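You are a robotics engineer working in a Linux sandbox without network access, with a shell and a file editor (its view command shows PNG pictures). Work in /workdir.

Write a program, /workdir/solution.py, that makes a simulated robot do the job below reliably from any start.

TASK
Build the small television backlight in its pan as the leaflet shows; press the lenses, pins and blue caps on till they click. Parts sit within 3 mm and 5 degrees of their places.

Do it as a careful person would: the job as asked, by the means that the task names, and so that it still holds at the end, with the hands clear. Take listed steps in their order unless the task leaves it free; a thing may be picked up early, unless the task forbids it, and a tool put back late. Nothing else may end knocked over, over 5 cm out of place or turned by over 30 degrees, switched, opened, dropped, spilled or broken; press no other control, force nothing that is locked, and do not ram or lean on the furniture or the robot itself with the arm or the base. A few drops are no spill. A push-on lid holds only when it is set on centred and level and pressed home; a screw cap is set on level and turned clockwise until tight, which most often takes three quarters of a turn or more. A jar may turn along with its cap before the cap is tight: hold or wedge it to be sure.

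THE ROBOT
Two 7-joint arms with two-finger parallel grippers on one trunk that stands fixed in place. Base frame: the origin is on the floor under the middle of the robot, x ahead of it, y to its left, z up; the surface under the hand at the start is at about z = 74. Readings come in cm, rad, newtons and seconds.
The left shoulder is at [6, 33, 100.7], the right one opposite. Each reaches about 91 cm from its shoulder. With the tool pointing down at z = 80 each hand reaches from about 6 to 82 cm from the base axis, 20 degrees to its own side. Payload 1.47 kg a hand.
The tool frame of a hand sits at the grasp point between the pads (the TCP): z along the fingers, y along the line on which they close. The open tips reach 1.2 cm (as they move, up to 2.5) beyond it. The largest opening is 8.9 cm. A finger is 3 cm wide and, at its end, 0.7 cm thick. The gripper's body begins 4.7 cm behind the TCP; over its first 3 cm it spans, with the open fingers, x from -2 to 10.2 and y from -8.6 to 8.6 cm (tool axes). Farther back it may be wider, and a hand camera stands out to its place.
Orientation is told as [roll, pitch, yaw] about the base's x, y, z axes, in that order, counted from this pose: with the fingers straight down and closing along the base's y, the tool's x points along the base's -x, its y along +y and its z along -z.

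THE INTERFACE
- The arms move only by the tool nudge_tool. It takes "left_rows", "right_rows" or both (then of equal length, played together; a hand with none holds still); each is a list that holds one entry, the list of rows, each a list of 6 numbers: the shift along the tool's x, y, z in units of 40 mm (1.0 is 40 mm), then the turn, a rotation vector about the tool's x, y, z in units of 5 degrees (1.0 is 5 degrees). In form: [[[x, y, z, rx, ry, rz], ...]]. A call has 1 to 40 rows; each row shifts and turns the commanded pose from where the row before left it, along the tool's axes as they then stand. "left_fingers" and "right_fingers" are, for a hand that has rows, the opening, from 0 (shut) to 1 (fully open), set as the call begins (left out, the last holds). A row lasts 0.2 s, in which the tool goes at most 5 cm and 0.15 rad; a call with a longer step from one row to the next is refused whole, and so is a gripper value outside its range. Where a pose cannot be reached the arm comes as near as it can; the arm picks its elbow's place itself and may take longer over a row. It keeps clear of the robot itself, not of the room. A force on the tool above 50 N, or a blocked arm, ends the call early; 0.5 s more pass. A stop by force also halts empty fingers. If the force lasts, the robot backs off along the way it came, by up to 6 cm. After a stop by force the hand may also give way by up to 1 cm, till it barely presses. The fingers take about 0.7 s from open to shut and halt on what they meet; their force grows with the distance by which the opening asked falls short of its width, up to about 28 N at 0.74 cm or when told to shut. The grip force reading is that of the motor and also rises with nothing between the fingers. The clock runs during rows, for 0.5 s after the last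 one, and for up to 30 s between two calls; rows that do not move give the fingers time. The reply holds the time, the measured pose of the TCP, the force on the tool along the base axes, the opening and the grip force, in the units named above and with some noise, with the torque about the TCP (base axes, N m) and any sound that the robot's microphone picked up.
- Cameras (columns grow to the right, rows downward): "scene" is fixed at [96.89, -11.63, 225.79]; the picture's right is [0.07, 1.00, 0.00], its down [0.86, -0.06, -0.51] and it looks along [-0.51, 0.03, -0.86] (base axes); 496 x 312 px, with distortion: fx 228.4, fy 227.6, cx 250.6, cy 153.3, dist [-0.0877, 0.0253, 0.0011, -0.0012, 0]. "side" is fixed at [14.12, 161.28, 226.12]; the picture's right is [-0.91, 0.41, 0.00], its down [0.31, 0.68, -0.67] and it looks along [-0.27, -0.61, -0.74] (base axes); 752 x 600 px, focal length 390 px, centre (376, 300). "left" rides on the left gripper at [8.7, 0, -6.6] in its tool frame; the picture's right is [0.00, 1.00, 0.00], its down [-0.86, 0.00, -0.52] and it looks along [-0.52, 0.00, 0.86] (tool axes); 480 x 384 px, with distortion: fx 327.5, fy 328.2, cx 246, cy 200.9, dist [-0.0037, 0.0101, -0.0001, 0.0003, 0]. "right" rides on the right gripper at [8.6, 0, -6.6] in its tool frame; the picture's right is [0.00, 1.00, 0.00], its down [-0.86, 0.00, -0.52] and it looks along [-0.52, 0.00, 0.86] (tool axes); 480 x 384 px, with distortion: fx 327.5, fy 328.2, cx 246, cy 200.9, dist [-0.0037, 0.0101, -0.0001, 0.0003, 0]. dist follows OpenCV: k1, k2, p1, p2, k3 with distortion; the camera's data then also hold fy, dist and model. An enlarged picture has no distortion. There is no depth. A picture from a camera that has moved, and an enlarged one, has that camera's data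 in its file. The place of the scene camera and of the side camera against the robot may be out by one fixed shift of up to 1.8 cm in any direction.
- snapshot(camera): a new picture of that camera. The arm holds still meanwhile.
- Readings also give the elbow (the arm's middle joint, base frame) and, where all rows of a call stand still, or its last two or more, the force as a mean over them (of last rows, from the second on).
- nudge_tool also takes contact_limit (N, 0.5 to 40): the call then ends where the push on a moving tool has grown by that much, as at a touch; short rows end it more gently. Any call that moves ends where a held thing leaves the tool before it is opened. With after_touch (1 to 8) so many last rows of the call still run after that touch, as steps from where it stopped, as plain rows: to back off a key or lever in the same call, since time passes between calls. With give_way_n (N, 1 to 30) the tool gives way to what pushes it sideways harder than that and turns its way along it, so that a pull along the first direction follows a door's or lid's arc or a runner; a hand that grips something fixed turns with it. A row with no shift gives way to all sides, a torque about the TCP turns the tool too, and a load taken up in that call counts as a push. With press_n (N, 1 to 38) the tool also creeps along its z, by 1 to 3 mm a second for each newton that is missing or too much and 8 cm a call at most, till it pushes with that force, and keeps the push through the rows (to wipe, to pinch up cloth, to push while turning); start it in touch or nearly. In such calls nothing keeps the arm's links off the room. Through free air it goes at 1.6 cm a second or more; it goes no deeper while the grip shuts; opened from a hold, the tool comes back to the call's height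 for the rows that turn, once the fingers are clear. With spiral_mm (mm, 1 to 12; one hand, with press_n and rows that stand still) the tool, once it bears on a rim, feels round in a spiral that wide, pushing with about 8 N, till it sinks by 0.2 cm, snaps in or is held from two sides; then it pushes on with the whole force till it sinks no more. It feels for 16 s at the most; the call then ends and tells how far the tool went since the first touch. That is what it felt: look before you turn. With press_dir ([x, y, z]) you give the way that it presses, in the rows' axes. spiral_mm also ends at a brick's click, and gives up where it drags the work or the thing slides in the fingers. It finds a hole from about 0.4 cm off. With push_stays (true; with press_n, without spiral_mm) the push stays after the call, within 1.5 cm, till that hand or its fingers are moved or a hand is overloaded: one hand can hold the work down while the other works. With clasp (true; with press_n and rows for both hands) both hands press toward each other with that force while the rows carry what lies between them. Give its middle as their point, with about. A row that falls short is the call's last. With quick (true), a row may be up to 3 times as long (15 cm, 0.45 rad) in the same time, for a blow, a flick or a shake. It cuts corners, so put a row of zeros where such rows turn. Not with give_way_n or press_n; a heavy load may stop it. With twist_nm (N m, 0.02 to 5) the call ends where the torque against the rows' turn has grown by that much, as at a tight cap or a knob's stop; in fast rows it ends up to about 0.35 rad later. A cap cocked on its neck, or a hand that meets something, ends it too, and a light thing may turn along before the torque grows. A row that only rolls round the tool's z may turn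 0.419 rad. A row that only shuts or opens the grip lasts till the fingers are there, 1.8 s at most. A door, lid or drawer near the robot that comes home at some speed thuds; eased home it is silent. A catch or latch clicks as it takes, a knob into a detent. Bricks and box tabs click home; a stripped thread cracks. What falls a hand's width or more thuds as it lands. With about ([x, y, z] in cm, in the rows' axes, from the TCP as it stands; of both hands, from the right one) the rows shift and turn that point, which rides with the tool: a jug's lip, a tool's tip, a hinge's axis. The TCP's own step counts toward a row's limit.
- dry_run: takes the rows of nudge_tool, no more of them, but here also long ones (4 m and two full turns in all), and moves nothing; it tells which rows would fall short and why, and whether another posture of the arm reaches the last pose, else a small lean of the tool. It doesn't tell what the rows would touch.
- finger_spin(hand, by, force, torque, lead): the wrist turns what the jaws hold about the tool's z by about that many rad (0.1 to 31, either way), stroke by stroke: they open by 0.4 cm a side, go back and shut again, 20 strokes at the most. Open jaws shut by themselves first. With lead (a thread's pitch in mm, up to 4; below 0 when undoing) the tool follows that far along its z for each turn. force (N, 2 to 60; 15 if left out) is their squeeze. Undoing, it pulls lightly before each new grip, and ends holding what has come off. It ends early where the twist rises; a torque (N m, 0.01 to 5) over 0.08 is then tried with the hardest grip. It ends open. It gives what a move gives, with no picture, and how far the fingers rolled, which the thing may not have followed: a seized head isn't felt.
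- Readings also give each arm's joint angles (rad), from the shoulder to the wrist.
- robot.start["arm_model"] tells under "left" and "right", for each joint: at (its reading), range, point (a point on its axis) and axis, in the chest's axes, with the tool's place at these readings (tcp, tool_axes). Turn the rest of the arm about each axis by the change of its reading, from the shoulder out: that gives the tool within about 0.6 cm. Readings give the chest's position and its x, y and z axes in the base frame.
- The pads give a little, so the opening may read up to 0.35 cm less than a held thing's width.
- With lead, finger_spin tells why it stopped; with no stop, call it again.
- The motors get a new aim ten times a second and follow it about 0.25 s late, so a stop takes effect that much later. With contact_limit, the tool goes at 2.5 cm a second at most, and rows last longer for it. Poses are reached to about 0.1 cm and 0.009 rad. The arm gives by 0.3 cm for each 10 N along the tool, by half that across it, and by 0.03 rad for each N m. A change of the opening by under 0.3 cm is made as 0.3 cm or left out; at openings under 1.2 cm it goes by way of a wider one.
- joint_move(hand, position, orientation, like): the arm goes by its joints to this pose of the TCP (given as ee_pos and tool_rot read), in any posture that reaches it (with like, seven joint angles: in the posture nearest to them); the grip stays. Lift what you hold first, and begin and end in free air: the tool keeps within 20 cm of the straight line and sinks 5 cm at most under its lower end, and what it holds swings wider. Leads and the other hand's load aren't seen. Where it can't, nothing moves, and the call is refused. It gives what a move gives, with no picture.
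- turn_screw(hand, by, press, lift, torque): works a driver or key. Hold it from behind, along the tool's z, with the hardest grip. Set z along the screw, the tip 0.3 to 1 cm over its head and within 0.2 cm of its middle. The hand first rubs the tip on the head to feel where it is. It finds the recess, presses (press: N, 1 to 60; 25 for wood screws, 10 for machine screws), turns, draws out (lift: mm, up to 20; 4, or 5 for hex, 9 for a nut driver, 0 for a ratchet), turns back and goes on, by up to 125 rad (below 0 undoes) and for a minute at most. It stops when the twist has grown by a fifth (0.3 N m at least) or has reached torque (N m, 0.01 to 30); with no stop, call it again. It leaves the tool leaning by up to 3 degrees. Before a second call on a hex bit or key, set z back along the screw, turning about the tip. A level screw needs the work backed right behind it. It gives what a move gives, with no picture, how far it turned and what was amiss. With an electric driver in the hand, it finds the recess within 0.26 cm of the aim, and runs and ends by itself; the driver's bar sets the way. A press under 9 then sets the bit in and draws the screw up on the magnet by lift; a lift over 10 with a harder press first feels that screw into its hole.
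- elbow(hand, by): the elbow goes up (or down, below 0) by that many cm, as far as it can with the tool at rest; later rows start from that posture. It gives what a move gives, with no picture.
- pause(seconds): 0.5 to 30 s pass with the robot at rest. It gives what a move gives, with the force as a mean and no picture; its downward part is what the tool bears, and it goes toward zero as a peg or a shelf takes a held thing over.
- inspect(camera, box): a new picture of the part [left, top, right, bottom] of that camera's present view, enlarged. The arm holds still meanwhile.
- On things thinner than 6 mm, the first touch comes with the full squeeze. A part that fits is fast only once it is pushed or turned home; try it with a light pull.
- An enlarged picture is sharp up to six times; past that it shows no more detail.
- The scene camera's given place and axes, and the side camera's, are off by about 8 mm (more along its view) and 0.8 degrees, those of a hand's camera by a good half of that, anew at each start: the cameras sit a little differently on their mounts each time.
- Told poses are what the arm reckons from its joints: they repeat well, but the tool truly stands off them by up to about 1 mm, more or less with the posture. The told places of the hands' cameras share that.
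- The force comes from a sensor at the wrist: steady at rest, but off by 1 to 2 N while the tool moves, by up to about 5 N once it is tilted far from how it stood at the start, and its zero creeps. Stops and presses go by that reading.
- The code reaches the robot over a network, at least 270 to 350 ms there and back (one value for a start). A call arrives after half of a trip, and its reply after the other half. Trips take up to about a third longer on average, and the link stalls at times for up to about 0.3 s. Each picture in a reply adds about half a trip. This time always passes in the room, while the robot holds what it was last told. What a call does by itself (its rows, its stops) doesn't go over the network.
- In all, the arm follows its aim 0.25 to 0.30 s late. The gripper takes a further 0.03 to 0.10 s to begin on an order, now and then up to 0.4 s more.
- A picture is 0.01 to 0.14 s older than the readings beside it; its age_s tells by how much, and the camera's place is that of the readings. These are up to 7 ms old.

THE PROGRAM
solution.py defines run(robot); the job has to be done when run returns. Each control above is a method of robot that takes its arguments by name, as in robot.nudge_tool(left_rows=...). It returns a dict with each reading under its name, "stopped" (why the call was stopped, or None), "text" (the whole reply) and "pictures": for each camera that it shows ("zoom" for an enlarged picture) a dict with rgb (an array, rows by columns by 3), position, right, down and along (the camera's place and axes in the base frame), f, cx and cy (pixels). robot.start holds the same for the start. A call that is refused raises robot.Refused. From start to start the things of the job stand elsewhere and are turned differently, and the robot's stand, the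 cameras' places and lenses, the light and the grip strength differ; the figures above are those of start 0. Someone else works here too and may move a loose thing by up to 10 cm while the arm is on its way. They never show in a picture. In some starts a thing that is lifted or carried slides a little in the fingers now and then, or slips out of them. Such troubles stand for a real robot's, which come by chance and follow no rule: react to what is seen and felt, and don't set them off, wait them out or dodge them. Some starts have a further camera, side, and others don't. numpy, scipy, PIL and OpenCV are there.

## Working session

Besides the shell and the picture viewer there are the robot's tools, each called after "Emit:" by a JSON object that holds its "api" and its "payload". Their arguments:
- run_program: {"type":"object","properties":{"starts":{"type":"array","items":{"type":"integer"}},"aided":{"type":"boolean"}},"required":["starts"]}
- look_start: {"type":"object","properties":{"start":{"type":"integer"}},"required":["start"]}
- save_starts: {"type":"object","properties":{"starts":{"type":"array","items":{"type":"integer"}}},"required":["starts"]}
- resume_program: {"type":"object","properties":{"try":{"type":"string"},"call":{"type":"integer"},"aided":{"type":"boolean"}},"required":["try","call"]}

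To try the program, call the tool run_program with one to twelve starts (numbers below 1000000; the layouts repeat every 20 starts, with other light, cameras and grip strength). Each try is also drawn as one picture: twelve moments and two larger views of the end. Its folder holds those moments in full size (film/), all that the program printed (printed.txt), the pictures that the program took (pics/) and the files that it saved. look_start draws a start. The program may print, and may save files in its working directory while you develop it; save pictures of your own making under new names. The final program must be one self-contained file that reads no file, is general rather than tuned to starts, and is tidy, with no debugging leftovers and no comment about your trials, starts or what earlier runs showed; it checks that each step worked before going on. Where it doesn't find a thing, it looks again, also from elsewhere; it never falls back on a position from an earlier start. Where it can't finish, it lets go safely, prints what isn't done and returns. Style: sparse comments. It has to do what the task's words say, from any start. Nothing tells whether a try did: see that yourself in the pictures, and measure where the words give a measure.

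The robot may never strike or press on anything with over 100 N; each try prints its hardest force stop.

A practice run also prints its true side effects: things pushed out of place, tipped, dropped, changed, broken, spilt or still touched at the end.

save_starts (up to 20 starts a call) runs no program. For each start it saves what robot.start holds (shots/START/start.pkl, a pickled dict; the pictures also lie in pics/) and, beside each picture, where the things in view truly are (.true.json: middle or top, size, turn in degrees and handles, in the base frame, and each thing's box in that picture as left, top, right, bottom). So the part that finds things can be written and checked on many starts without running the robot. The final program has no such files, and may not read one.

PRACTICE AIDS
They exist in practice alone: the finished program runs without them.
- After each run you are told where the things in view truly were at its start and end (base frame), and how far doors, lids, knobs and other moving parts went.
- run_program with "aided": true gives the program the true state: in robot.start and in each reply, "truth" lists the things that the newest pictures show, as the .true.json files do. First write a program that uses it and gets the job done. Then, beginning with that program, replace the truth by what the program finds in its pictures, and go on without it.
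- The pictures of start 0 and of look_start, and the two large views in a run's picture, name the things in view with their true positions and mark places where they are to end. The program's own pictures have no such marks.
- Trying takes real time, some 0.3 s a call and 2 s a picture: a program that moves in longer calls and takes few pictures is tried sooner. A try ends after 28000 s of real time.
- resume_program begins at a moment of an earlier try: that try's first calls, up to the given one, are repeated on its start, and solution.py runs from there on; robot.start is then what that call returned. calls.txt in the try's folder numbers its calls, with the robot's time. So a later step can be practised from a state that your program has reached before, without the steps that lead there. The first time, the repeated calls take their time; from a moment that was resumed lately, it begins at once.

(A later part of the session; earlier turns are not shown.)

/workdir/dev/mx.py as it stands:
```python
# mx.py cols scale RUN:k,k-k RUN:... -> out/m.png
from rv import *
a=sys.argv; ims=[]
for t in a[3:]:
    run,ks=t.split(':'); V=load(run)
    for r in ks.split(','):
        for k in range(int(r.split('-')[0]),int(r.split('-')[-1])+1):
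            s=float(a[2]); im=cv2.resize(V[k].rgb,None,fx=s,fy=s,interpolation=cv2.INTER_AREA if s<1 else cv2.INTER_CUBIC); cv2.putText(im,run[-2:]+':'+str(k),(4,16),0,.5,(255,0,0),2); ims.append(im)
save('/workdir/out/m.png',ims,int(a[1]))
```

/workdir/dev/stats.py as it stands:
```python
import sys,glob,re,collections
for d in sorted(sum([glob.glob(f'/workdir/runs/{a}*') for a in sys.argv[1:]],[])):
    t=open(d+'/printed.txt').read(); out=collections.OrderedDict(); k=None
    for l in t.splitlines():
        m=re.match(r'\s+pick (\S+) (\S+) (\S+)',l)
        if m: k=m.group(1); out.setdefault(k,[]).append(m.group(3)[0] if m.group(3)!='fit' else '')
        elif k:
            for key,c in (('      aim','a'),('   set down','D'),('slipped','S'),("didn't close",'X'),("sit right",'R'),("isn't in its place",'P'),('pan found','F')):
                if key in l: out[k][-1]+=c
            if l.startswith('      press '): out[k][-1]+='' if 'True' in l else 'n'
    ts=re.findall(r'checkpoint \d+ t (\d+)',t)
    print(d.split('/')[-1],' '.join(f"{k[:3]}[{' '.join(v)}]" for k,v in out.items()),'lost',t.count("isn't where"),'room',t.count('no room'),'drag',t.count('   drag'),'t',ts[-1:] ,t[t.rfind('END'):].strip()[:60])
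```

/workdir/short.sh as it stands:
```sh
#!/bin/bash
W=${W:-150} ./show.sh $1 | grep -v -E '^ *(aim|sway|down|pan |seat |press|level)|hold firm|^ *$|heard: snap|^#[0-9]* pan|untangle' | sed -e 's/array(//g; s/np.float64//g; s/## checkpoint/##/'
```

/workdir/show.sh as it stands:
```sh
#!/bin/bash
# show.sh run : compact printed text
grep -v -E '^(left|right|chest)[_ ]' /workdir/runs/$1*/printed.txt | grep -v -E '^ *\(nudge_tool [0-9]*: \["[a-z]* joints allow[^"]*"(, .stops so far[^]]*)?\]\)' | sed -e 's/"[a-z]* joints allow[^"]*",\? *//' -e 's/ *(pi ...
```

Emit:
{"api": "run_program", "payload": {"starts": [100,101,102,103,104,105,106,107,108,109,110,111], "aided": true}}

```text
start 100: the program ran to its end; ended at 1300 s after 626 calls; force stops 0; side effects: none; picture: runs/031_start100/film.png
truly, at the start (base frame, cm): small backlight pan middle [70.3, -17.2, 76.3], turned -91.0 degrees; short light strip middle [48.6, -25.0, 75.7], turned 49.0 degrees; short light strip middle [47.3, -43.3, 74.8], turned 4.0 degrees; short light strip middle [74.6, 8.6, 74.3], turned 54.0 degrees; small white reflector middle [73.3, 12.9, 74.9], turned -82.0 degrees; small diffuser middle [74.6, -45.0, 76.1], turned -91.0 degrees; black panel frame middle [55.2, -44.0, 74.4], turned -93.0 degrees; round lens middle [53.6, 19.5, 75.8], turned -90.0 degrees; round lens middle [53.6, 15.5, 75.8], turned -90.0 degrees; round lens middle [53.6, 11.5, 75.8], turned -90.0 degrees; round lens middle [58.6, 19.5, 75.8], turned -90.0 degrees; round lens middle [58.6, 15.5, 75.8], turned -90.0 degrees; round lens middle [58.6, 11.5, 75.8], turned -90.0 degrees; support pin middle [76.8, -1.2, 74.5], turned -139.0 degrees; support pin middle [69.2, -1.2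, 74.5], turned 14.0 degrees; blue push cap middle [52.4, -5.8, 74.6], turned -142.0 degrees
truly, at the end (base frame, cm): small backlight pan middle [70.2, -17.9, 76.3], turned -90.0 degrees; short light strip middle [70.2, -11.5, 74.9], turned 90.0 degrees; short light strip middle [70.2, -24.3, 74.9], turned -90.0 degrees; short light strip middle [70.2, -17.9, 74.9], turned 90.0 degrees; small white reflector middle [70.2, -17.9, 75.7], turned -91.0 degrees; small diffuser middle [70.2, -17.9, 76.9], turned 90.0 degrees; black panel frame middle [70.1, -17.9, 77.4], turned 90.0 degrees; round lens middle [72.9, -11.5, 75.3], turned -87.0 degrees; round lens middle [67.5, -11.5, 75.3], turned -100.0 degrees; support pin middle [70.2, -14.7, 75.6], turned -18.0 degrees; support pin middle [70.1, -21.1, 75.6], turned 177.0 degrees; blue push cap middle [63.6, -7.3, 78.5], turned 167.0 degrees; blue push cap middle [63.5, -28.5, 78.5], turned -115.0 degrees; silver tuner middle [56.6, -68.1, 74.8], turned -90.0 degrees; white tray middle [64.6, 52.5, 75.2], turned -90.0 degrees; black loudspeaker middle [65.6, -67.5, 74.9], turned -92.0 degrees
truly, parts that move: white spares box inner wall turns from 90 (shut) to 0 (open) degrees: 0 at the start, 0 to 0 on the way, 0 at the end
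                                                                                                                                                                                                                                                                                                                                                                                                                                                                                                                                                                                                                                                                                                                                                                                                                                                                                                                                                                                                                                                                                                                                                                                                                                                                                                                                                                                                                                                                                                                                                                                                                                                                                                                                                                                                                                                                                                                                                                                                                                                                                                                                                                                                                                                                                                                                                                                                                                                                                                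                                                                                             END {}

start 101: the simulator could not run this start; take another

start 102: the program ran to its end; ended at 1759 s after 791 calls; force stops 0; side effects: none; picture: runs/031_start102/film.png
truly, at the start (base frame, cm): small backlight pan middle [70.1, -6.0, 76.3], turned -90.0 degrees; short light strip middle [54.2, -15.1, 75.0], turned 32.0 degrees; short light strip middle [80.0, -9.1, 74.2], turned -176.0 degrees; short light strip middle [53.3, -35.3, 74.8], turned 91.0 degrees; small white reflector middle [76.6, 32.4, 74.9], turned 87.0 degrees; small diffuser middle [77.9, -37.3, 76.1], turned -83.0 degrees; black panel frame middle [56.5, -36.4, 74.4], turned -93.0 degrees; round lens middle [53.6, 29.5, 75.8], turned -90.0 degrees; round lens middle [53.6, 25.5, 75.8], turned -90.0 degrees; round lens middle [53.6, 21.5, 75.8], turned -90.0 degrees; round lens middle [58.6, 29.5, 75.8], turned -90.0 degrees; round lens middle [58.6, 25.5, 75.8], turned -90.0 degrees; round lens middle [58.6, 21.5, 75.8], turned -90.0 degrees; support pin middle [47.0, 1.2, 74.5], turned 104.0 degrees; blue push cap middle [78.4, 10.2, 74.6], turned -131.0 degrees; blue push cap middle [48.6, 18.2, 74.6], turned 135.0 degrees
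truly, at the end (base frame, cm): small backlight pan middle [69.6, -5.9, 76.3], turned -86.0 degrees; short light strip middle [69.2, 0.5, 74.9], turned 93.0 degrees; short light strip middle [69.6, -5.9, 74.9], turned 94.0 degrees; short light strip middle [70.0, -12.2, 74.9], turned 94.0 degrees; small white reflector middle [69.5, -5.8, 75.7], turned 94.0 degrees; small diffuser middle [69.6, -5.9, 76.9], turned 94.0 degrees; black panel frame middle [69.5, -5.9, 77.4], turned 94.0 degrees; blue push cap middle [76.8, -16.0, 78.5], turned 94.0 degrees; blue push cap middle [62.3, 4.3, 78.5], turned -76.0 degrees; silver tuner middle [56.6, -58.1, 74.8], turned -90.0 degrees; black loudspeaker middle [65.6, -57.5, 74.9], turned -92.0 degrees; white tray middle [64.6, 62.5, 75.2], turned -90.0 degrees; white spares box inner wall middle [67.1, -68.7, 74.1], turned to 0.0 degrees (shut 90.0, open 0.0); white spares box right front ear middle [56.0, -74.1, 74.1], turned to -0.0 degrees (shut 90.0, open 0.0); white spares box wall top middle [67.1, -71.4, 74.1], turned to -0.0 degrees (shut 90.0, open 0.0); orange lens pack middle [74.6, -57.5, 75.0], turned -95.0 degrees
truly, parts that move: white spares box inner wall turns from 90 (shut) to 0 (open) degrees: 0 at the start, 0 to 0 on the way, 0 at the end; white spares box right front ear turns from 90 (shut) to 0 (open) degrees: -0 at the start, -0 to -0 on the way, -0 at the end; white spares box wall top turns from 90 (shut) to 0 (open) degrees: -0 at the start, -0 to -0 on the way, -0 at the end; white spares box front wall turns from 90 (shut) to 0 (open) degrees: -0 at the start, -0 to -0 on the way, -0 at the end; white spares box right side turns from 90 (shut) to 0 (open) degrees: 0 at the start, 0 to 0 on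 the way, 0 at the end
                                                                                                                                                                                                                                                                                                                                                                                                                                                                                                                                                                                                                                                                                                                                                                                                                                                                                                                                                                                                                                                                                                                                                                                                                                                                                                                                                                                                                                                                                                                                                                                                                                                                                                                                                                                                                                                                                                                                                                                                                                                                                                                                                                                                                                                                                                                                                                                                                                                                         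                                                                                                                    END {}

start 103: the simulator could not run this start; take another

start 104: the program ran to its end; ended at 493 s after 231 calls; force stops 0; side effects: none; picture: runs/031_start104/film.png
truly, at the start (base frame, cm): small backlight pan middle [71.3, -10.1, 76.3], turned -85.0 degrees; short light strip middle [66.7, 21.6, 75.6], turned 145.0 degrees; short light strip middle [59.9, -37.2, 74.7], turned 133.0 degrees; short light strip middle [52.7, -24.2, 74.6], turned 96.0 degrees; small white reflector middle [71.8, 17.5, 74.9], turned -87.0 degrees; small diffuser middle [81.3, -36.9, 76.1], turned -89.0 degrees; black panel frame middle [57.9, -42.4, 74.4], turned -78.0 degrees; round lens middle [53.6, 24.5, 75.8], turned -90.0 degrees; round lens middle [53.6, 20.5, 75.8], turned -90.0 degrees; round lens middle [53.6, 16.5, 75.8], turned -90.0 degrees; round lens middle [58.6, 24.5, 75.8], turned -90.0 degrees; round lens middle [58.6, 20.5, 75.8], turned -90.0 degrees; round lens middle [58.6, 16.5, 75.8], turned -90.0 degrees; support pin middle [84.6, -1.6, 74.5], turned -90.0 degrees; support pin middle [48.8, 6.7, 74.5], turned 113.0 degrees; blue push cap middle [84.0, 13.6, 74.6], turned 170.0 degrees
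truly, at the end (base frame, cm): small backlight pan middle [71.3, -10.1, 76.3], turned -85.0 degrees; short light strip middle [70.8, -3.7, 74.9], turned 95.0 degrees; short light strip middle [52.9, -24.0, 74.9], turned -84.0 degrees; small white reflector middle [71.8, 17.5, 74.9], turned -87.0 degrees; small diffuser middle [81.3, -36.9, 76.1], turned -89.0 degrees; black panel frame middle [57.9, -42.4, 74.4], turned -78.0 degrees; support pin middle [84.6, -1.6, 74.5], turned -90.0 degrees; blue push cap middle [84.0, 13.6, 74.6], turned 170.0 degrees; blue push cap middle [64.7, 4.6, 74.6], turned -15.0 degrees; silver tuner middle [56.6, -63.1, 74.8], turned -90.0 degrees; white tray middle [64.6, 57.5, 75.2], turned -90.0 degrees; black loudspeaker middle [65.6, -62.5, 74.9], turned -92.0 degrees; orange lens pack middle [74.6, -62.5, 75.0], turned -95.0 degrees; white spares box inner wall middle [67.1, -73.7, 74.1], turned to 0.0 degrees (shut 90.0, open 0.0); white spares box right front ear middle [56.0, -79.1, 74.1], turned to -0.0 degrees (shut 90.0, open 0.0); white spares box wall top middle [67.1, -76.4, 74.1], turned to -0.0 degrees (shut 90.0, open 0.0)
truly, parts that move: white spares box right front ear turns from 90 (shut) to 0 (open) degrees: -0 at the start, -0 to -0 on the way, -0 at the end; white spares box inner wall turns from 90 (shut) to 0 (open) degrees: 0 at the start, 0 to 0 on the way, 0 at the end; white spares box wall top turns from 90 (shut) to 0 (open) degrees: -0 at the start, -0 to -0 on the way, -0 at the end; white spares box front wall turns from 90 (shut) to 0 (open) degrees: -0 at the start, -0 to -0 on the way, -0 at the end; white spares box left side turns from 90 (shut) to 0 (open) degrees: 0 at the start, 0 to 0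 on the way, 0 at the end; white spares box left front ear turns from 90 (shut) to 0 (open) degrees: -0 at the start, -0 to -0 on the way, -0 at the end
                                                                                                                                                                                                                                                                                                                                                                                                                                                                                                                                                                                                                                                                                                                                                                                                                                                                                                                                                                                                                                                                                                                                                                                                                                                                                                                                                                                                                                                                                                                                                                                                                                                                                                                                                                                                                                                                                                                                                                                                                                                                                                                                                                                                                                                                                                                                       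                                                                                                                                                                  END {'strip': 1, 'lens': 6, 'reflector': 1, 'pin': 2, 'diffuser': 1, 'frame': 1, 'cap': 4}

start 105: the program ran to its end; ended at 1031 s after 530 calls; force stops 0; side effects: none; picture: runs/031_start105/film.png
truly, at the start (base frame, cm): small backlight pan middle [71.8, -12.1, 76.3], turned -98.0 degrees; short light strip middle [57.1, -34.1, 74.2], turned -9.0 degrees; short light strip middle [47.5, -32.5, 74.2], turned 179.0 degrees; short light strip middle [70.4, 13.5, 75.4], turned -79.0 degrees; small white reflector middle [73.5, 17.4, 74.9], turned -85.0 degrees; small diffuser middle [74.5, -42.9, 76.1], turned -86.0 degrees; black panel frame middle [55.8, -38.3, 74.4], turned -92.0 degrees; round lens middle [53.6, 24.5, 75.8], turned -90.0 degrees; round lens middle [53.6, 20.5, 75.8], turned -90.0 degrees; round lens middle [53.6, 16.5, 75.8], turned -90.0 degrees; round lens middle [58.6, 24.5, 75.8], turned -90.0 degrees; round lens middle [58.6, 20.5, 75.8], turned -90.0 degrees; round lens middle [58.6, 16.5, 75.8], turned -90.0 degrees; support pin middle [50.0, 2.7, 74.5], turned 83.0 degrees; support pin middle [48.0, 25.0, 74.5], turned -129.0 degrees; blue push cap middle [63.8, 18.0, 74.6], turned 173.0 degrees
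truly, at the end (base frame, cm): small backlight pan middle [71.8, -12.0, 76.3], turned -98.0 degrees; short light strip middle [71.8, -11.9, 74.9], turned -98.0 degrees; short light strip middle [70.9, -18.3, 74.9], turned -98.0 degrees; short light strip middle [72.7, -5.6, 74.9], turned -98.0 degrees; small white reflector middle [71.9, -12.0, 75.7], turned -98.0 degrees; small diffuser middle [71.8, -12.0, 76.9], turned 82.0 degrees; black panel frame middle [71.8, -12.0, 77.4], turned -98.0 degrees; blue push cap middle [63.9, -21.6, 78.5], turned 158.0 degrees; blue push cap middle [79.8, -2.4, 78.5], turned -105.0 degrees; blue push cap middle [66.7, -0.6, 78.5], turned 22.0 degrees; silver tuner middle [56.6, -63.1, 74.8], turned -90.0 degrees; white tray middle [64.6, 57.5, 75.2], turned -90.0 degrees; black loudspeaker middle [65.6, -62.5, 74.9], turned -92.0 degrees; orange lens pack middle [74.6, -62.5, 75.0], turned -95.0 degrees; white spares box inner wall middle [67.1, -73.7, 74.1], turned to 0.0 degrees (shut 90.0, open 0.0); white spares box right front ear middle [56.0, -79.1, 74.1], turned to -0.0 degrees (shut 90.0, open 0.0)
truly, parts that move: white spares box inner wall turns from 90 (shut) to 0 (open) degrees: 0 at the start, 0 to 0 on the way, 0 at the end; white spares box right front ear turns from 90 (shut) to 0 (open) degrees: -0 at the start, -0 to -0 on the way, -0 at the end; white spares box wall top turns from 90 (shut) to 0 (open) degrees: -0 at the start, -0 to -0 on the way, -0 at the end; white spares box front wall turns from 90 (shut) to 0 (open) degrees: -0 at the start, -0 to -0 on the way, -0 at the end
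                                                                                                                                                                                                                                                                                                                                                                                                                                                                                                                                                                                                                                                                                                                                                                                                                                                                                                                                                                                                                                                                                                                                                                                                                                                                                                                                                                                                                                                                                                                                                                                                                                                                                                                                                                                                                                                                                                                                                                                                                                                                                                                                                                                                                                                                                                                                                                                                                                                                                                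                                                                                             END {}

start 106: the simulator could not run this start; take another

start 107: the program ran to its end; ended at 1503 s after 677 calls; force stops 0; side effects: none; picture: runs/031_start107/film.png
truly, at the start (base frame, cm): small backlight pan middle [68.7, -27.8, 76.3], turned -89.0 degrees; short light strip middle [70.4, -10.3, 74.2], turned -63.0 degrees; short light strip middle [52.3, -39.1, 75.0], turned 3.0 degrees; short light strip middle [54.3, -55.2, 74.2], turned 10.0 degrees; small white reflector middle [88.1, 5.5, 74.9], turned -179.0 degrees; small diffuser middle [74.3, -57.7, 76.1], turned -97.0 degrees; black panel frame middle [55.5, -53.2, 74.4], turned -86.0 degrees; round lens middle [53.6, 9.5, 75.8], turned -90.0 degrees; round lens middle [53.6, 5.5, 75.8], turned -90.0 degrees; round lens middle [53.6, 1.5, 75.8], turned -90.0 degrees; round lens middle [58.6, 9.5, 75.8], turned -90.0 degrees; round lens middle [58.6, 5.5, 75.8], turned -90.0 degrees; round lens middle [58.6, 1.5, 75.8], turned -90.0 degrees; support pin middle [46.8, -14.4, 74.5], turned 65.0 degrees; support pin middle [70.3, 2.4, 74.5], turned 157.0 degrees; blue push cap middle [50.1, -8.2, 74.6], turned 134.0 degrees
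truly, at the end (base frame, cm): small backlight pan middle [67.4, -27.8, 76.3], turned -90.0 degrees; short light strip middle [67.4, -34.2, 74.9], turned -90.0 degrees; short light strip middle [67.4, -27.8, 74.9], turned 90.0 degrees; short light strip middle [67.3, -21.3, 74.9], turned 90.0 degrees; small white reflector middle [67.3, -27.9, 75.7], turned 90.0 degrees; small diffuser middle [67.3, -27.8, 76.9], turned -90.0 degrees; black panel frame middle [67.4, -27.8, 77.4], turned 90.0 degrees; blue push cap middle [60.8, -38.4, 78.5], turned -4.0 degrees; blue push cap middle [60.7, -17.2, 78.5], turned -36.0 degrees; white tray middle [64.6, 42.5, 75.2], turned -90.0 degrees; silver tuner middle [56.6, -78.1, 74.8], turned -90.0 degrees; plate rest middle [74.3, -57.7, 75.0], turned -97.0 degrees; black loudspeaker middle [65.6, -77.5, 74.9], turned -92.0 degrees; orange lens pack middle [74.6, -77.5, 75.0], turned -95.0 degrees; strip rest middle [54.3, -26.0, 74.8], turned -90.0 degrees; white spares box inner wall middle [67.1, -88.7, 74.1], turned to 0.0 degrees (shut 90.0, open 0.0)
truly, parts that move: white spares box inner wall turns from 90 (shut) to 0 (open) degrees: 0 at the start, 0 to 0 on the way, 0 at the end
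                                                                                                                                                                                                                                                                                                                                                                                                                                                                                                                                                                                                                                                                                                                                                                                                                                                                                                                                                                                                                                                                                                                                                                                                                                                                                                                                                                                                                                                                                                                                                                                                                                                                                                                                                                                                                                                                                                                                                                                                                                                                                                                                                                                                                                                                                                                                                                                                                                                                                                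                                                                                             END {}

start 108: the program ran to its end; ended at 1620 s after 771 calls; force stops 0; side effects: none; picture: runs/031_start108/film.png
truly, at the start (base frame, cm): small backlight pan middle [74.8, -23.0, 76.3], turned -89.0 degrees; short light strip middle [63.1, -17.3, 75.4], turned 171.0 degrees; short light strip middle [67.0, -53.2, 74.7], turned -45.0 degrees; short light strip middle [65.4, -56.6, 74.6], turned 81.0 degrees; small white reflector middle [80.4, 0.7, 74.9], turned -97.0 degrees; small diffuser middle [83.7, -53.1, 76.1], turned -84.0 degrees; black panel frame middle [64.2, -53.4, 74.4], turned -84.0 degrees; round lens middle [58.6, 10.5, 75.8], turned -90.0 degrees; round lens middle [58.6, 6.5, 75.8], turned -90.0 degrees; round lens middle [63.6, 14.5, 75.8], turned -90.0 degrees; round lens middle [63.6, 10.5, 75.8], turned -90.0 degrees; round lens middle [63.6, 6.5, 75.8], turned -90.0 degrees; support pin middle [75.6, 18.7, 74.5], turned -178.0 degrees; support pin middle [70.5, 12.0, 74.5], turned -78.0 degrees; blue push cap middle [52.5, -9.4, 74.6], turned 132.0 degrees; blue push cap middle [84.6, -15.8, 74.6], turned 5.0 degrees
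truly, at the end (base frame, cm): small backlight pan middle [74.4, -23.2, 76.3], turned -89.0 degrees; short light strip middle [74.3, -16.8, 74.9], turned -89.0 degrees; short light strip middle [74.5, -23.2, 74.9], turned -89.0 degrees; short light strip middle [74.6, -29.6, 74.9], turned 91.0 degrees; small white reflector middle [74.5, -23.3, 75.7], turned -89.0 degrees; small diffuser middle [74.5, -23.2, 76.9], turned -89.0 degrees; black panel frame middle [74.5, -23.2, 77.4], turned 91.0 degrees; blue push cap middle [67.6, -12.7, 78.5], turned 124.0 degrees; blue push cap middle [68.0, -33.9, 78.5], turned 30.0 degrees; silver tuner middle [61.6, -73.1, 74.8], turned -90.0 degrees; white tray middle [69.6, 47.5, 75.2], turned -90.0 degrees; black loudspeaker middle [70.6, -72.5, 74.9], turned -92.0 degrees; orange lens pack middle [79.6, -72.5, 75.0], turned -95.0 degrees; plate rest middle [83.7, -53.1, 75.0], turned -84.0 degrees; white spares box inner wall middle [72.1, -83.7, 74.1], turned to 0.0 degrees (shut 90.0, open 0.0); white spares box right front ear middle [61.0, -89.1, 74.1], turned to -0.0 degrees (shut 90.0, open 0.0)
truly, parts that move: white spares box inner wall turns from 90 (shut) to 0 (open) degrees: 0 at the start, 0 to 0 on the way, 0 at the end; white spares box right front ear turns from 90 (shut) to 0 (open) degrees: -0 at the start, -0 to -0 on the way, -0 at the end
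                                                                                                                                                                                                                                                                                                                                                                                                                                                                                                                                                                                                                                                                                                                                                                                                                                                                                                                                                                                                                                                                                                                                                                                                                                                                                                                                                                                                                                                                                                                                                                                                                                                                                                                                                                                                                                                                                                                                                                                                                                                                                                                                                                                                                                                                                                                                                                                                                                                                                                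                                                                                             END {}

start 109: the program ran to its end; ended at 2306 s after 876 calls; force stops 0; side effects: none; picture: runs/031_start109/film.png
truly, at the start (base frame, cm): small backlight pan middle [69.6, -13.2, 76.3], turned -92.0 degrees; short light strip middle [50.0, 2.5, 74.8], turned -108.0 degrees; short light strip middle [56.7, -40.8, 74.2], turned 111.0 degrees; short light strip middle [55.6, -37.2, 74.2], turned 136.0 degrees; small white reflector middle [75.8, 13.8, 74.9], turned -101.0 degrees; small diffuser middle [74.7, -40.1, 76.1], turned -95.0 degrees; black panel frame middle [56.4, -43.2, 74.5], turned -95.0 degrees; round lens middle [53.6, 24.5, 75.8], turned -90.0 degrees; round lens middle [53.6, 20.5, 75.8], turned -90.0 degrees; round lens middle [53.6, 16.5, 75.8], turned -90.0 degrees; round lens middle [58.6, 24.5, 75.8], turned -90.0 degrees; round lens middle [58.6, 20.5, 75.8], turned -90.0 degrees; round lens middle [58.6, 16.5, 75.8], turned -90.0 degrees; support pin middle [66.7, -0.2, 74.5], turned -88.0 degrees; support pin middle [56.4, 10.4, 75.3], turned -88.0 degrees; blue push cap middle [81.2, -3.8, 74.6], turned 101.0 degrees
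truly, at the end (base frame, cm): small backlight pan middle [69.5, -13.2, 76.3], turned -91.0 degrees; short light strip middle [69.6, -6.8, 74.9], turned -91.0 degrees; short light strip middle [69.3, -19.6, 74.9], turned 89.0 degrees; short light strip middle [69.4, -13.2, 74.9], turned 89.0 degrees; small white reflector middle [69.5, -13.2, 75.7], turned -91.0 degrees; small diffuser middle [74.7, -40.1, 76.1], turned -95.0 degrees; black panel frame middle [53.9, -58.0, 74.4], turned -75.0 degrees; round lens middle [72.3, -6.9, 75.3], turned -85.0 degrees; blue push cap middle [81.2, -3.8, 74.6], turned 101.0 degrees; blue push cap middle [85.5, -6.2, 74.6], turned 168.0 degrees; orange lens pack middle [74.6, -62.5, 75.0], turned -95.0 degrees; black loudspeaker middle [65.6, -62.5, 74.9], turned -92.0 degrees; white tray middle [64.6, 57.5, 75.2], turned -90.0 degrees; white spares box inner wall middle [67.1, -73.7, 74.1], turned to 0.0 degrees (shut 90.0, open 0.0); white spares box wall top middle [67.1, -76.4, 74.1], turned to -0.0 degrees (shut 90.0, open 0.0); white spares box left front ear middle [78.2, -79.1, 74.1], turned to -0.0 degrees (shut 90.0, open 0.0)
truly, parts that move: white spares box inner wall turns from 90 (shut) to 0 (open) degrees: 0 at the start, 0 to 0 on the way, 0 at the end; white spares box right front ear turns from 90 (shut) to 0 (open) degrees: -0 at the start, -0 to -0 on the way, -0 at the end; white spares box wall top turns from 90 (shut) to 0 (open) degrees: -0 at the start, -0 to -0 on the way, -0 at the end; white spares box front wall turns from 90 (shut) to 0 (open) degrees: -0 at the start, -0 to -0 on the way, -0 at the end; white spares box left front ear turns from 90 (shut) to 0 (open) degrees: -0 at the start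, -0 to -0 on the way, -0 at the end
                                                                                                                                                                                                                                                                                                                                                                                                                                                                                                                                                                                                                                                                                                                                                                                                                                                                                                                                                                                                                                                                                                                                                                                                                                                                                                                                                                                                                                                                                                                                                                                                                                                                                                                                                                                                                                                                                                                                                                                                                                                                                                                                                                                                                                                                                                                                                                                                                                                           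                                                                                     END {'pin': 2, 'diffuser': 1, 'frame': 1, 'cap': 4}

start 110: the program ran to its end; ended at 1377 s after 645 calls; force stops 0; side effects: none; picture: runs/031_start110/film.png
truly, at the start (base frame, cm): small backlight pan middle [73.0, -12.3, 76.3], turned -86.0 degrees; short light strip middle [51.9, -33.3, 74.7], turned 122.0 degrees; short light strip middle [49.6, -24.9, 74.8], turned -109.0 degrees; short light strip middle [59.5, -44.0, 75.1], turned 171.0 degrees; small white reflector middle [77.9, 24.5, 74.9], turned -130.0 degrees; small diffuser middle [77.5, -40.9, 76.1], turned -89.0 degrees; black panel frame middle [54.2, -37.2, 74.4], turned -92.0 degrees; round lens middle [54.6, 25.4, 75.8], turned -84.0 degrees; round lens middle [55.0, 21.5, 75.8], turned -84.0 degrees; round lens middle [55.4, 17.5, 75.8], turned -84.0 degrees; round lens middle [59.6, 25.9, 75.8], turned -84.0 degrees; round lens middle [60.0, 22.0, 75.8], turned -84.0 degrees; round lens middle [60.4, 18.0, 75.8], turned -84.0 degrees; support pin middle [76.7, 5.0, 74.5], turned 87.0 degrees; support pin middle [50.6, 13.3, 74.5], turned -52.0 degrees; blue push cap middle [67.3, 6.4, 74.6], turned -123.0 degrees
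truly, at the end (base frame, cm): small backlight pan middle [73.2, -12.2, 76.3], turned -86.0 degrees; short light strip middle [73.2, -12.2, 74.9], turned 94.0 degrees; short light strip middle [73.6, -18.6, 74.9], turned -86.0 degrees; short light strip middle [72.8, -5.9, 74.9], turned -86.0 degrees; small white reflector middle [73.1, -12.1, 75.7], turned -87.0 degrees; small diffuser middle [73.2, -12.2, 76.9], turned 94.0 degrees; black panel frame middle [73.2, -12.2, 77.4], turned 94.0 degrees; blue push cap middle [79.1, -1.2, 78.5], turned -64.0 degrees; silver tuner middle [56.6, -63.1, 74.8], turned -90.0 degrees; white tray middle [64.6, 57.5, 75.2], turned -90.0 degrees; black loudspeaker middle [65.6, -62.5, 74.9], turned -92.0 degrees; orange lens pack middle [74.6, -62.5, 75.0], turned -95.0 degrees; white spares box inner wall middle [67.1, -73.7, 74.1], turned to 0.0 degrees (shut 90.0, open 0.0); white spares box right front ear middle [56.0, -79.1, 74.1], turned to -0.0 degrees (shut 90.0, open 0.0); white spares box wall top middle [67.1, -76.4, 74.1], turned to -0.0 degrees (shut 90.0, open 0.0); white spares box front wall middle [67.1, -79.2, 74.1], turned to -0.0 degrees (shut 90.0, open 0.0)
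truly, parts that move: white spares box inner wall turns from 90 (shut) to 0 (open) degrees: 0 at the start, 0 to 0 on the way, 0 at the end; white spares box right front ear turns from 90 (shut) to 0 (open) degrees: -0 at the start, -0 to -0 on the way, -0 at the end; white spares box wall top turns from 90 (shut) to 0 (open) degrees: -0 at the start, -0 to -0 on the way, -0 at the end; white spares box front wall turns from 90 (shut) to 0 (open) degrees: -0 at the start, -0 to -0 on the way, -0 at the end
                                                                                                                                                                                                                                                                                                                                                                                                                                                                                                                                                                                                                                                                                                                                                                                                                                                                                                                                                                                                                                                                                                                                                                                                                                                                                                                                                                                                                                                                                                                                                                                                                                                                                                                                                                                                                                                                                                                                                              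                                                                                                                                                                                                                                                                                                                                                                                                                                                                                                                                                                                                                               END {}

start 111: the program ran to its end; ended at 1184 s after 592 calls; force stops 0; side effects: none; picture: runs/031_start111/film.png
truly, at the start (base frame, cm): small backlight pan middle [66.1, -11.5, 76.3], turned -91.0 degrees; short light strip middle [58.6, 4.1, 74.8], turned -75.0 degrees; short light strip middle [73.7, 8.4, 75.2], turned 48.0 degrees; short light strip middle [58.6, 5.5, 74.8], turned -77.0 degrees; small white reflector middle [71.2, 17.0, 74.9], turned -2.0 degrees; small diffuser middle [70.2, -40.1, 76.1], turned -96.0 degrees; black panel frame middle [50.0, -41.7, 74.4], turned -96.0 degrees; round lens middle [48.6, 24.5, 75.8], turned -90.0 degrees; round lens middle [48.6, 20.5, 75.8], turned -90.0 degrees; round lens middle [48.6, 16.5, 75.8], turned -90.0 degrees; round lens middle [53.6, 24.5, 75.8], turned -90.0 degrees; round lens middle [53.6, 20.5, 75.8], turned -90.0 degrees; round lens middle [53.6, 16.5, 75.8], turned -90.0 degrees; support pin middle [41.2, 5.1, 74.5], turned 134.0 degrees; support pin middle [81.3, -4.4, 74.5], turned -63.0 degrees; blue push cap middle [42.8, 10.6, 74.6], turned 11.0 degrees
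truly, at the end (base frame, cm): small backlight pan middle [65.8, -11.4, 76.3], turned -91.0 degrees; short light strip middle [65.8, -11.5, 74.9], turned -91.0 degrees; short light strip middle [65.8, -5.1, 74.9], turned 89.0 degrees; short light strip middle [65.7, -17.8, 74.9], turned -91.0 degrees; small white reflector middle [65.8, -11.5, 75.7], turned -91.0 degrees; small diffuser middle [70.2, -40.0, 76.1], turned -96.0 degrees; black panel frame middle [50.0, -41.7, 74.4], turned -96.0 degrees; round lens middle [63.1, -5.0, 75.3], turned -107.0 degrees; round lens middle [68.4, -17.9, 75.3], turned 76.0 degrees; round lens middle [63.1, -11.4, 75.3], turned -103.0 degrees; support pin middle [65.8, -8.2, 75.6], turned -161.0 degrees; support pin middle [45.1, -64.0, 74.5], turned -101.0 degrees; blue push cap middle [42.8, 10.6, 74.6], turned 11.0 degrees; blue push cap middle [43.7, 12.0, 74.6], turned -32.0 degrees; silver tuner middle [51.6, -63.1, 74.8], turned -90.0 degrees; black loudspeaker middle [60.6, -62.5, 74.9], turned -92.0 degrees
truly, parts that move: white spares box left side turns from 90 (shut) to 0 (open) degrees: 0 at the start, 0 to 0 on the way, 0 at the end; white spares box inner wall turns from 90 (shut) to 0 (open) degrees: 0 at the start, 0 to 0 on the way, 0 at the end; white spares box wall top turns from 90 (shut) to 0 (open) degrees: -0 at the start, -0 to -0 on the way, -0 at the end; white spares box left front ear turns from 90 (shut) to 0 (open) degrees: -0 at the start, -0 to -0 on the way, -0 at the end; white spares box front wall turns from 90 (shut) to 0 (open) degrees: -0 at the start, -0 to -0 on the way, -0 at the end; white spares box right side turns from 90 (shut) to 0 (open) degrees: 0 at the start, 0 to 0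 on the way, 0 at the end; white spares box right front ear turns from 90 (shut) to 0 (open) degrees: -0 at the start, -0 to -0 on the way, -0 at the end
                                                                                                                                                                                                                                                                                                                                                                                                                                                                                                                                                                                                                                                                                                                                                                                                                                                                                                                                                                                                                                                                                                                                                                                                                                                                                                                                                                                                                                                                                                                                                                                                                                                                                                                                                                                                                                                                                                                                                                                                                                                                                                                                                                                                                                                                                                                                      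                                                                                                                                                                                                          END {'pin': 1, 'diffuser': 1, 'frame': 1, 'cap': 4}
```

```bash
cd /workdir; python3 dev/stats.py 031 | cut -c1-260; ./short.sh 031_start104 | tail -45; ls runs | grep 031
```

```text
031_start100 str[a a S tD a] len[a a a a a a] ref[a] pin[sD sDS tD tD a a] dif[a] fra[aFa] cap[a a S tD tD a a] lost 1 room 0 drag 0 t ['1297'] END {}
031_start101 str[D a a a] len[a a a a a a] ref[a] pin[tD tD a a] cap[D] dif[aa] lost 1 room 0 drag 0 t ['765'] 
031_start102 str[a a S X X S a] len[a a a a a a] ref[a] pin[tD annD tD a sD tD a] dif[a] fra[a] cap[a annann a a] lost 1 room 3 drag 3 t ['1754'] END {}
031_start103 str[a S a a] fra[D] len[a S a a a a a] ref[a] pin[tD] lost 1 room 1 drag 0 t ['768'] 
031_start104 str[a a sX sX] lost 1 room 0 drag 0 t ['347'] END {'strip': 1, 'lens': 6, 'reflector': 1, 'pin': 2, 'diffu
031_start105 str[a a D a] fra[D a] len[a a a a a a] ref[a] pin[sD tD tD a a] dif[a] cap[a a a a] lost 0 room 1 drag 0 t ['1027'] END {}
031_start106 str[a a a] len[a a a a a a] ref[a] pin[tD a sD tD tD tD a] dif[a] lost 0 room 0 drag 0 t ['808'] 
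031_start107 str[a a a] len[a a a a a a] ref[a] pin[tD tD sD a sD tD tD tD a] dif[a] fra[a] cap[a a tD tD tD tD a a] lost 2 room 0 drag 0 t ['1499'] END {}
031_start108 str[sD sD sD a a a] fra[D aFaFaFaFD aFa] len[D a a a a a a] ref[a] pin[tD tD tX a tD X tD a] dif[a] cap[a tD tD tD a a a] lost 0 room 1 drag 0 t ['1618'] END {}
031_start109 str[a X a a] fra[D] len[a a S a a a sD tD a] ref[a] pin[sD tD] lost 9 room 3 drag 2 t ['2305'] END {'pin': 2, 'diffuser': 1, 'frame': 1, 'cap': 4}
031_start110 str[a a a] len[a a a a annann a] ref[a] pin[sD sD tD a tD a] dif[a] fra[S aFa] cap[S a a tD a X a] lost 1 room 0 drag 0 t ['1372'] END {}
031_start111 str[a a aS S a] len[a a a S a a tD tD a] ref[a] pin[sD tD a sD sD sD sD sD sD sD sD sD sD] lost 0 room 0 drag 0 t ['1154'] END {'pin': 1, 'diffuser': 1, 'frame': 1, 'cap': 4}
#1 #2 #3 #4 #5 #6 #7 #8 #9 #10 [('strip', [52.7, -24.1, 74.4]), ('strip', [59.8, -37.3, 74.5]), ('strip', [66.6, 21.7, 75.5]), ('pin', [84.3, -1.0, 74
## 23 t 39 done 0
#11 #12 strip .81 2 [66.55 21.77 75.45] 21.12
 grounded .08
 pick strip left fit 3.4 [66.5 20.1 78.4] [51. 15. 17.]
 short -.08 False width 1.80 [ .1 -.2 .2]
#16 seated .67 pan .90 [[.01, -.01, -.28], [.01, -.01, -.27], [.01, -.01, .01], [.01, -.01, .02]]
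## 47 t 104 done 1
#17 #18 strip .92 2 [ 59.85 -37.33 74.46] 6.09
 grounded -.1
 pick strip right fit 2.0 [ 58.7 -38.2 77.1] [45. 34. -4.]
 short -.12 False width 1.80 [-.2 .1 .5]
#22 seated .79 pan .91 [[.06, .08, .04], [.06, .08, .04], [.05, .08, -.23], [.05, .08, -.23]]
## 68 t 148 done 2
#23 #24 strip .86 2 [ 52.72 -24.15 74.49] 29.35
 grounded -.01
#25 strip .56 2 [ 52.72 -24.15 74.49] 29.40
 grounded -.0
 pick strip left shift 20.7 [ 48.6 -24.6 76.8] [ 5. 28. 2.]
 short .02 True width .20 [-.2 -1.1 3.4]
strip: the fingers didn't close on it
## 84 t 180 done 2
#26 #27 strip .91 2 [ 52.84 -23.98 74.41] 32.41
 grounded -.11
 pick strip right shift 21.4 [ 48.9 -24.5 76.7] [ 7. -15. 5.]
 short .08 True width .16 [-.5 -1.3 3.1]
strip: the fingers didn't close on it
## 98 t 207 done 2
#28 #29 strip .32 0 [ 53.05 -24.2 73.26] 16.57
 back .36 [ 53.06 -24.21 73.28] 14.61
 TRUE ([52.9, -24.0, 74.9], 90, -84.0)
strip: it isn't where it was seen
#30 #31 #32 search strip []
#33 #34 #35 #36 #37 #38 #39 #40 #41 #42 search strip []
#43 #44 #45 #46 #47 #48 #49 #50 #51 #52 #53 #54 #55 #56 #57 #58 #59 search strip []
## 169 t 347 done 2
#60 #61 #62 #63 #64 #65 #66 #67 #68 #69 search strip []
#70 #71 #72 #73 #74 #75 #76 #77 #78 #79 #80 #81 #82 #83 #84 #85 #86 search strip []
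 END {'strip': 1, 'lens': 6, 'reflector': 1, 'pin': 2, 'diffuser': 1, 'frame': 1, 'cap': 4}
031_start100
031_start101
031_start102
031_start103
031_start104
031_start105
031_start106
031_start107
031_start108
031_start109
031_start110
031_start111
```

```bash
cd /workdir; ./short.sh 031_start109 | awk '/done 10/{p=1} p' | head -70; echo ==========; ./short.sh 031_start111 | awk '/done 10/{p=1} p' | head -70
```

```text
## 411 t 995 done 10
#96 #97 round .84 106 .84 [66.58 -.16 74.56] [66.58 -.16 74.56]
 pick pin left shift 20.6 [65.6 1.1 76.7] [-53. -. .]
 short -.00 False width 1.39 [.4 . .5]
 set down [46.76 1.74 76.69] [-45. .06 .17] 105.99
## 429 t 1037 done 10
#99 #100 round .86 106 .86 [47.54 .28 74.55] [47.55 .27 74.56]
 pick pin left turn 10.1 [48.6 -.5 76.7] [-37. -. .]
 short .01 False width .84 [.2 .2 .7]
 set down [ 56.63 -32.67 77.08] [-75. 66. .] 39.88
 (nudge_tool 442: ['the left forearm leant on something, up to 6 N'])
 (nudge_tool 443: ['the left forearm leant on something, up to 29 N'])
 (nudge_tool 444: ['the left forearm leant on something, up to 30 N'])
 (nudge_tool 445: ['the left forearm leant on something, up to 30 N'])
## 445 t 1071 done 10
#102 #103 round .23 61 .22 [ 57.81 -35.27 75.22] [ 57.7 -35.22 74.89]
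 TRUE ([58.3, -36.3, 74.5], 106, -141.0)
pin: it isn't where it was seen
#104 #105 #106 search pin [([ 58. , -35.7, 74.7]), (.83)), ([ 64.6, -21.8, 74.8]), .43)]
 TRUE? ([58.3, -36.3, 74.5], 106, -141.0) ([58.3, -36.3, 74.5], 106, -141.0)
## 457 t 1113 done 10
#107 #108 round .24 114 .2 [ 64.92 -20.32 75.29] [ 64.88 -20.27 75.35]
 TRUE ([58.3, -36.3, 74.5], 106, -141.0)
pin: it isn't where it was seen
#109 #110 #111 search pin []
#112 #113 #114 #115 (nudge_tool 478: ['right hand out of reach, approached as far as the arm can: row 11 (row 11: the arm is stretched; short by .3 cm
#116 #117 #118 #119 (nudge_tool 486: ['right hand out of reach, approached as far as the arm can: row 4 (row 4: joint 7 at its end (1 is at the should
#120 #121 search pin []
#122 #123 #124 #125 #126 #127 #128 #129 #130 #131 #132 #133 #134 #135 #136 #137 #138 search pin [([ 76.8, -27. , 76. ]), .37)]
 TRUE? None None
## 529 t 1310 done 10
#139 #140 round .36 111 .32 [ 76. -27.46 75.94] [ 76.11 -27.33 76.5 ]
pin: it isn't where it was seen
#141 #142 #143 search pin []
#144 #145 #146 #147 #148 #149 #150 #151 #152 #153 search pin []
#154 #155 #156 #157 #158 #159 #160 #161 #162 #163 #164 #165 #166 #167 #168 #169 #170 search pin [([ 74. , -21.6, 74.8]), .37)]
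 TRUE? None None
## 597 t 1512 done 10
#171 #172 round .34 57 .27 [ 73.51 -21.42 75.08] [ 73.46 -21.42 75.71]
pin: it isn't where it was seen
#173 #174 #175 search pin []
#176 #177 #178 #179 #180 #181 #182 #183 #184 #185 search pin []
#186 #187 #188 #189 #190 #191 (nudge_tool 644: ['right hand out of reach, approached as far as the arm can: row 14 (row 14: joint 1 at its end (1 is a
 (nudge_tool 645: ['right hand out of reach, approached as far as the arm can: row 1 (row 1: joint 1 at its end (1 is at the shoulder); short by .4 cm
#192 #193 #194 #195 #196 #197 #198 #199 #200 #201 #202 search pin [([ 74.6, -27. , 76. ]), .38)]
 TRUE? None None
## 666 t 1712 done 10
#203 #204 round .36 108 .32 [ 75. -27.69 76.17] [ 75.05 -27.66 76.51]
pin: it isn't where it was seen
#205 #206 #207 search pin []
#208 #209 #210 #211 #212 #213 #214 #215 #216 #217 search pin []
#218 #219 #220 #221 #222 #223 (nudge_tool 714: ['right hand out of reach, approached as far as the arm can: row 14 (row 14: joint 1 at its end (1 is a
 (nudge_tool 715: ['right hand out of reach, approached as far as the arm can: row 1 (row 1: joint 1 at its end (1 is at the shoulder); short by .5 cm
#224 #225 #226 #227 #228 #229 #230 #231 #232 #233 #234 search pin [([64.8, -4.4, 74.8]), .33)]
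 TRUE? None None
## 737 t 1916 done 10
#235 #236 round .45 42 .46 [64.72 -2.73 77.64] [64.6 -2.71 77.61]
pin: it isn't where it was seen
#237 #238 #239 search pin []
#240 #241 #242 #243 #244 #245 #246 #247 #248 #249 search pin []
#250 #251 #252 #253 #254 #255 (nudge_tool 784: ['right hand out of reach, approached as far as the arm can: row 14 (row 14: joint 1 at its end (1 is a
 (nudge_tool 785: ['right hand out of reach, approached as far as the arm can: row 1 (row 1: joint 1 at its end (1 is at the shoulder); short by .4 cm
#256 #257 #258 #259 #260 #261 #262 #263 #264 #265 #266 search pin [([74.2, -4.6, 74.8]), .3)]
 TRUE? None None
## 806 t 2109 done 10
#267 #268 round .47 42 .47 [74.51 -2.92 77.62] [74.65 -2.91 77.6 ]
pin: it isn't where it was seen
#269 #270 #271 search pin []
#272 #273 #274 #275 #276 #277 #278 #279 #280 #281 search pin []
#282 #283 #284 #285 #286 #287 (nudge_tool 854: ['right hand out of reach, approached as far as the arm can: row 14 (row 14: joint 1 at its end (1 is a
==========
## 375 t 726 done 10
#91 #92 round .87 106 .87 [81.26 -4.49 74.36] [81.26 -4.5 74.39]
 pick pin right shift 18.8 [80.3 -4.8 76.9] [16. 39. .]
 short -.10 False width 1.36 [.7 .1 .5]
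 set down [ 48.29 -56.05 77. ] [-30. 39.13 -.23] 105.99
## 394 t 768 done 10
#94 #95 round .86 107 .86 [41.22 4.85 74.39] [41.22 4.86 74.41]
 TRUE ([41.2, 5.1, 74.5], 106, 134.0)
 pick pin right turn 9.9 [41.7 6.1 76.5] [66. -. .]
 short .00 False width .84 [-.4 .2 . ]
 set down [ 63. -53.55 77. ] [-90. 68. .] 38.11
## 411 t 806 done 10
#97 #98 round .86 38 .85 [ 62.9 -55.77 74.82] [ 62.9 -55.78 74.83]
 pick pin right fit 3.5 [ 62.9 -57. 77.1] [-90. -. .]
 short -.04 False width .84 [-.3 .2 -.1]
## 432 t 865 done 11
#102 #103 round .85 106 .84 [ 49.43 -57.07 74.52] [ 49.43 -57.07 74.52]
 pick pin right shift 18.6 [ 49.4 -57. 77. ] [-46. 15. -.]
 short -.02 False width 1.39 [-.3 .1 -.5]
 set down [ 45.04 -63.91 77. ] [-45. 15.18 -.52] 106.40
## 450 t 908 done 11
#105 #106 round .85 106 .85 [ 44.89 -64.16 74.5 ] [ 44.9 -64.16 74.51]
 pick pin right shift 18.2 [ 44.9 -64.1 77. ] [-53. 15. -.]
 short .03 False width 1.36 [-.2 -.1 -.2]
 set down [ 44.97 -63.77 77.06] [-45. 15.01 -.17] 103.77
## 465 t 938 done 11
#108 #109 round .84 106 .84 [ 44.89 -64.05 74.45] [ 44.9 -64.06 74.46]
 pick pin right shift 19.7 [ 44.9 -64. 76.9] [-57. 15. -.]
 short -.03 False width 1.36 [ . . -.3]
 set down [ 45. -63.83 77.08] [-45. 15.07 -.11] 102.79
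## 482 t 972 done 11
#111 #112 round .83 106 .83 [ 44.91 -64.12 74.45] [ 44.92 -64.12 74.46]
 pick pin right shift 19.6 [ 44.9 -64.1 76.9] [-55. 15. -.]
 short .02 False width 1.36 [ . . -.6]
 set down [ 44.98 -63.88 76.98] [-45. 14.9 -.34] 106.08
## 499 t 1006 done 11
#114 #115 round .83 106 .82 [ 44.95 -64.04 74.39] [ 44.96 -64.05 74.42]
 pick pin right shift 18.1 [ 44.9 -64. 76.9] [-51. 15. -.]
 short -.00 False width 1.39 [-.1 .1 -.4]
 set down [ 44.9 -63.82 76.88] [-45. 15.07 -.29] 105.88
## 515 t 1035 done 11
#117 #118 round .86 106 .86 [ 44.89 -64.05 74.48] [ 44.89 -64.06 74.49]
 pick pin right shift 18.2 [ 44.9 -64. 77. ] [-51. 15. -.]
 short -.00 False width 1.36 [-.1 -.1 -.4]
 set down [ 44.97 -63.91 76.97] [-45. 15.18 .17] 106.09
## 530 t 1066 done 11
#120 #121 round .84 106 .84 [ 44.94 -64.05 74.43] [ 44.94 -64.06 74.44]
 pick pin right shift 18.1 [ 44.9 -64. 76.9] [-51. 15. -.]
 short .03 False width 1.36 [-.2 -.2 -.3]
 set down [ 44.83 -63.64 76.66] [-45. 14.9 .4] 101.51
## 545 t 1093 done 11
#123 #124 round .84 106 .84 [ 44.79 -63.89 74.42] [ 44.8 -63.9 74.44]
 pick pin right shift 19.1 [ 44.8 -63.8 76.9] [-57. 15. -.]
 short -.01 False width 1.39 [-.3 -.1 -.4]
 set down [ 44.94 -63.87 76.78] [-45. 15.13 .29] 106.18
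## 562 t 1126 done 11
#126 #127 round .87 106 .86 [ 44.82 -64.13 74.54] [ 44.82 -64.13 74.53]
 pick pin right shift 18.2 [ 44.8 -64.1 77. ] [-50. 15. .]
 short -.02 False width 1.39 [-.2 . -.5]
 set down [ 45.02 -63.97 76.95] [-45. 14.9 . ] 108.00
## 577 t 1154 done 11
#129 #130 round .86 106 .86 [ 45. -63.99 74.42] [ 45.01 -64. 74.44]
 pick pin right shift 18.2 [ 45. -64. 76.9] [-51. 15. .]
 short .04 False width 1.39 [-.3 -.1 -.6]
 set down [ 44.97 -63.93 77.04] [-45. 15.01 . ] 105.99
dev abort
 END {'pin': 1, 'diffuser': 1, 'frame': 1, 'cap': 4}
```

```bash
cd /workdir/dev; python3 mx.py 4 0.6 031_start104:23-30 031_start109:96,97,100,101,102,103,115,116; cd ..; ./show.sh 031_start109 | head -3 | cut -c1-600; ./short.sh 031_start108 | awk '/done 13/{p=1} p' | head -40
```

```text
#1 #2 #3 #4 #5 #6 #7 #8 #9 #10 [('strip', [49.9, 2.4, 74.6]), ('strip', [56.6, -40.7, 74.2]), ('strip', [55.5, -37.1, 74.1]), ('pin', [66.3, .2, 74.7]), ('cap', [85.3, -6.2, 74.2]), ('cap', [81.0, -3.
## checkpoint 24 t 46 done 0
 untangle [-2.59 -.23 2.06 2.03 .34 .77 -.37]
## 519 t 1083 done 13
#113 large .66 [ 61.51 -46.25 73.94] .58
 pick frame right fit .3 [ 66. -39.6 76.7] [ . -. .]
 short .05 False width 1.60 [.6 .9 .3]
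#117 #118 pan found .76 [-.28 .16 .3 ] 90.43
#121 #122 pan found .69 [-.05 .21 .32] 90.45
#125 #126 pan found .70 [-.08 .16 .28] 90.57
#129 #130 pan found .78 [-.1 .13 .29] 90.56
 set down [ 70.86 -50.86 76.92] [-60. 7.71 -1.44] .00
## 590 t 1240 done 13
#131 large .73 [ 63. -50.65 74.09] .56
 pick frame right fit .4 [ 70.9 -51.3 76.7] [-60. -. .]
 short .06 False width 1.60 [.8 .7 2.1]
#135 #136 pan found .79 [-.09 .14 .3 ] 90.53
#138 seated .84 pan 1.00 [[.04, .11, .22], [.2, .11, .22], [.04, -.13, .12], [.2, -.12, .12]]
## 624 t 1315 done 14
#139 #140 round .78 177 .76 [52.52 -9.53 74.62] [52.51 -9.51 74.6 ]
#141 round .78 177 .76 [52.49 -9.52 74.58] [52.49 -9.52 74.59]
 pick cap left fit 2.0 [52.6 -9.6 77.2] [-29. 25. .]
 short -.04 False width 1.27 [ .7 .3 -.3]
## 651 t 1368 done 15
#145 #146 round .73 87 .72 [69.66 8.18 74.61] [69.66 8.18 74.63]
#147 round .63 88 .62 [69.65 8.15 74.66] [69.66 8.15 74.66]
 pick cap left turn 9.7 [69.9 9.1 76.8] [78. -. .]
 short -.09 False width 1.27 [ .4 .4 -.6]
 set down [ 56.62 -32.58 76.54] [-75. 68. .] 22.17
## 668 t 1413 done 15
#149 #150 round .8 179 .79 [ 56.92 -30.82 74.7 ] [ 56.92 -30.8 74.68]
#151 round .79 1 .75 [ 56.91 -30.82 74.78] [ 56.92 -30.76 74.69]
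 pick cap right turn 9.5 [ 57.5 -31.6 76.8] [-59. -. .]
 short -.05 False width 1.27 [ 1.3 .6 -.2]
 set down [ 67.11 -42.99 76.44] [75. 70. .] 109.99
## 687 t 1461 done 15
#153 #154 round .75 82 .74 [ 67.43 -42.03 74.7 ] [ 67.42 -42.03 74.7 ]
 pick cap right turn 9.6 [ 67.7 -41.1 76.8] [76. -. .]
 short .01 False width 1.27 [ 1.3 .8 -.1]
 set down [ 67.06 -46.19 76.24] [75. 72. .] 18.23
## 701 t 1489 done 15
#156 #157 round .82 177 .81 [ 67.42 -44.81 74.6 ] [ 67.42 -44.8 74.61]
#158 round .8 1 .79 [ 67.42 -44.77 74.71] [ 67.41 -44.8 74.68]
```

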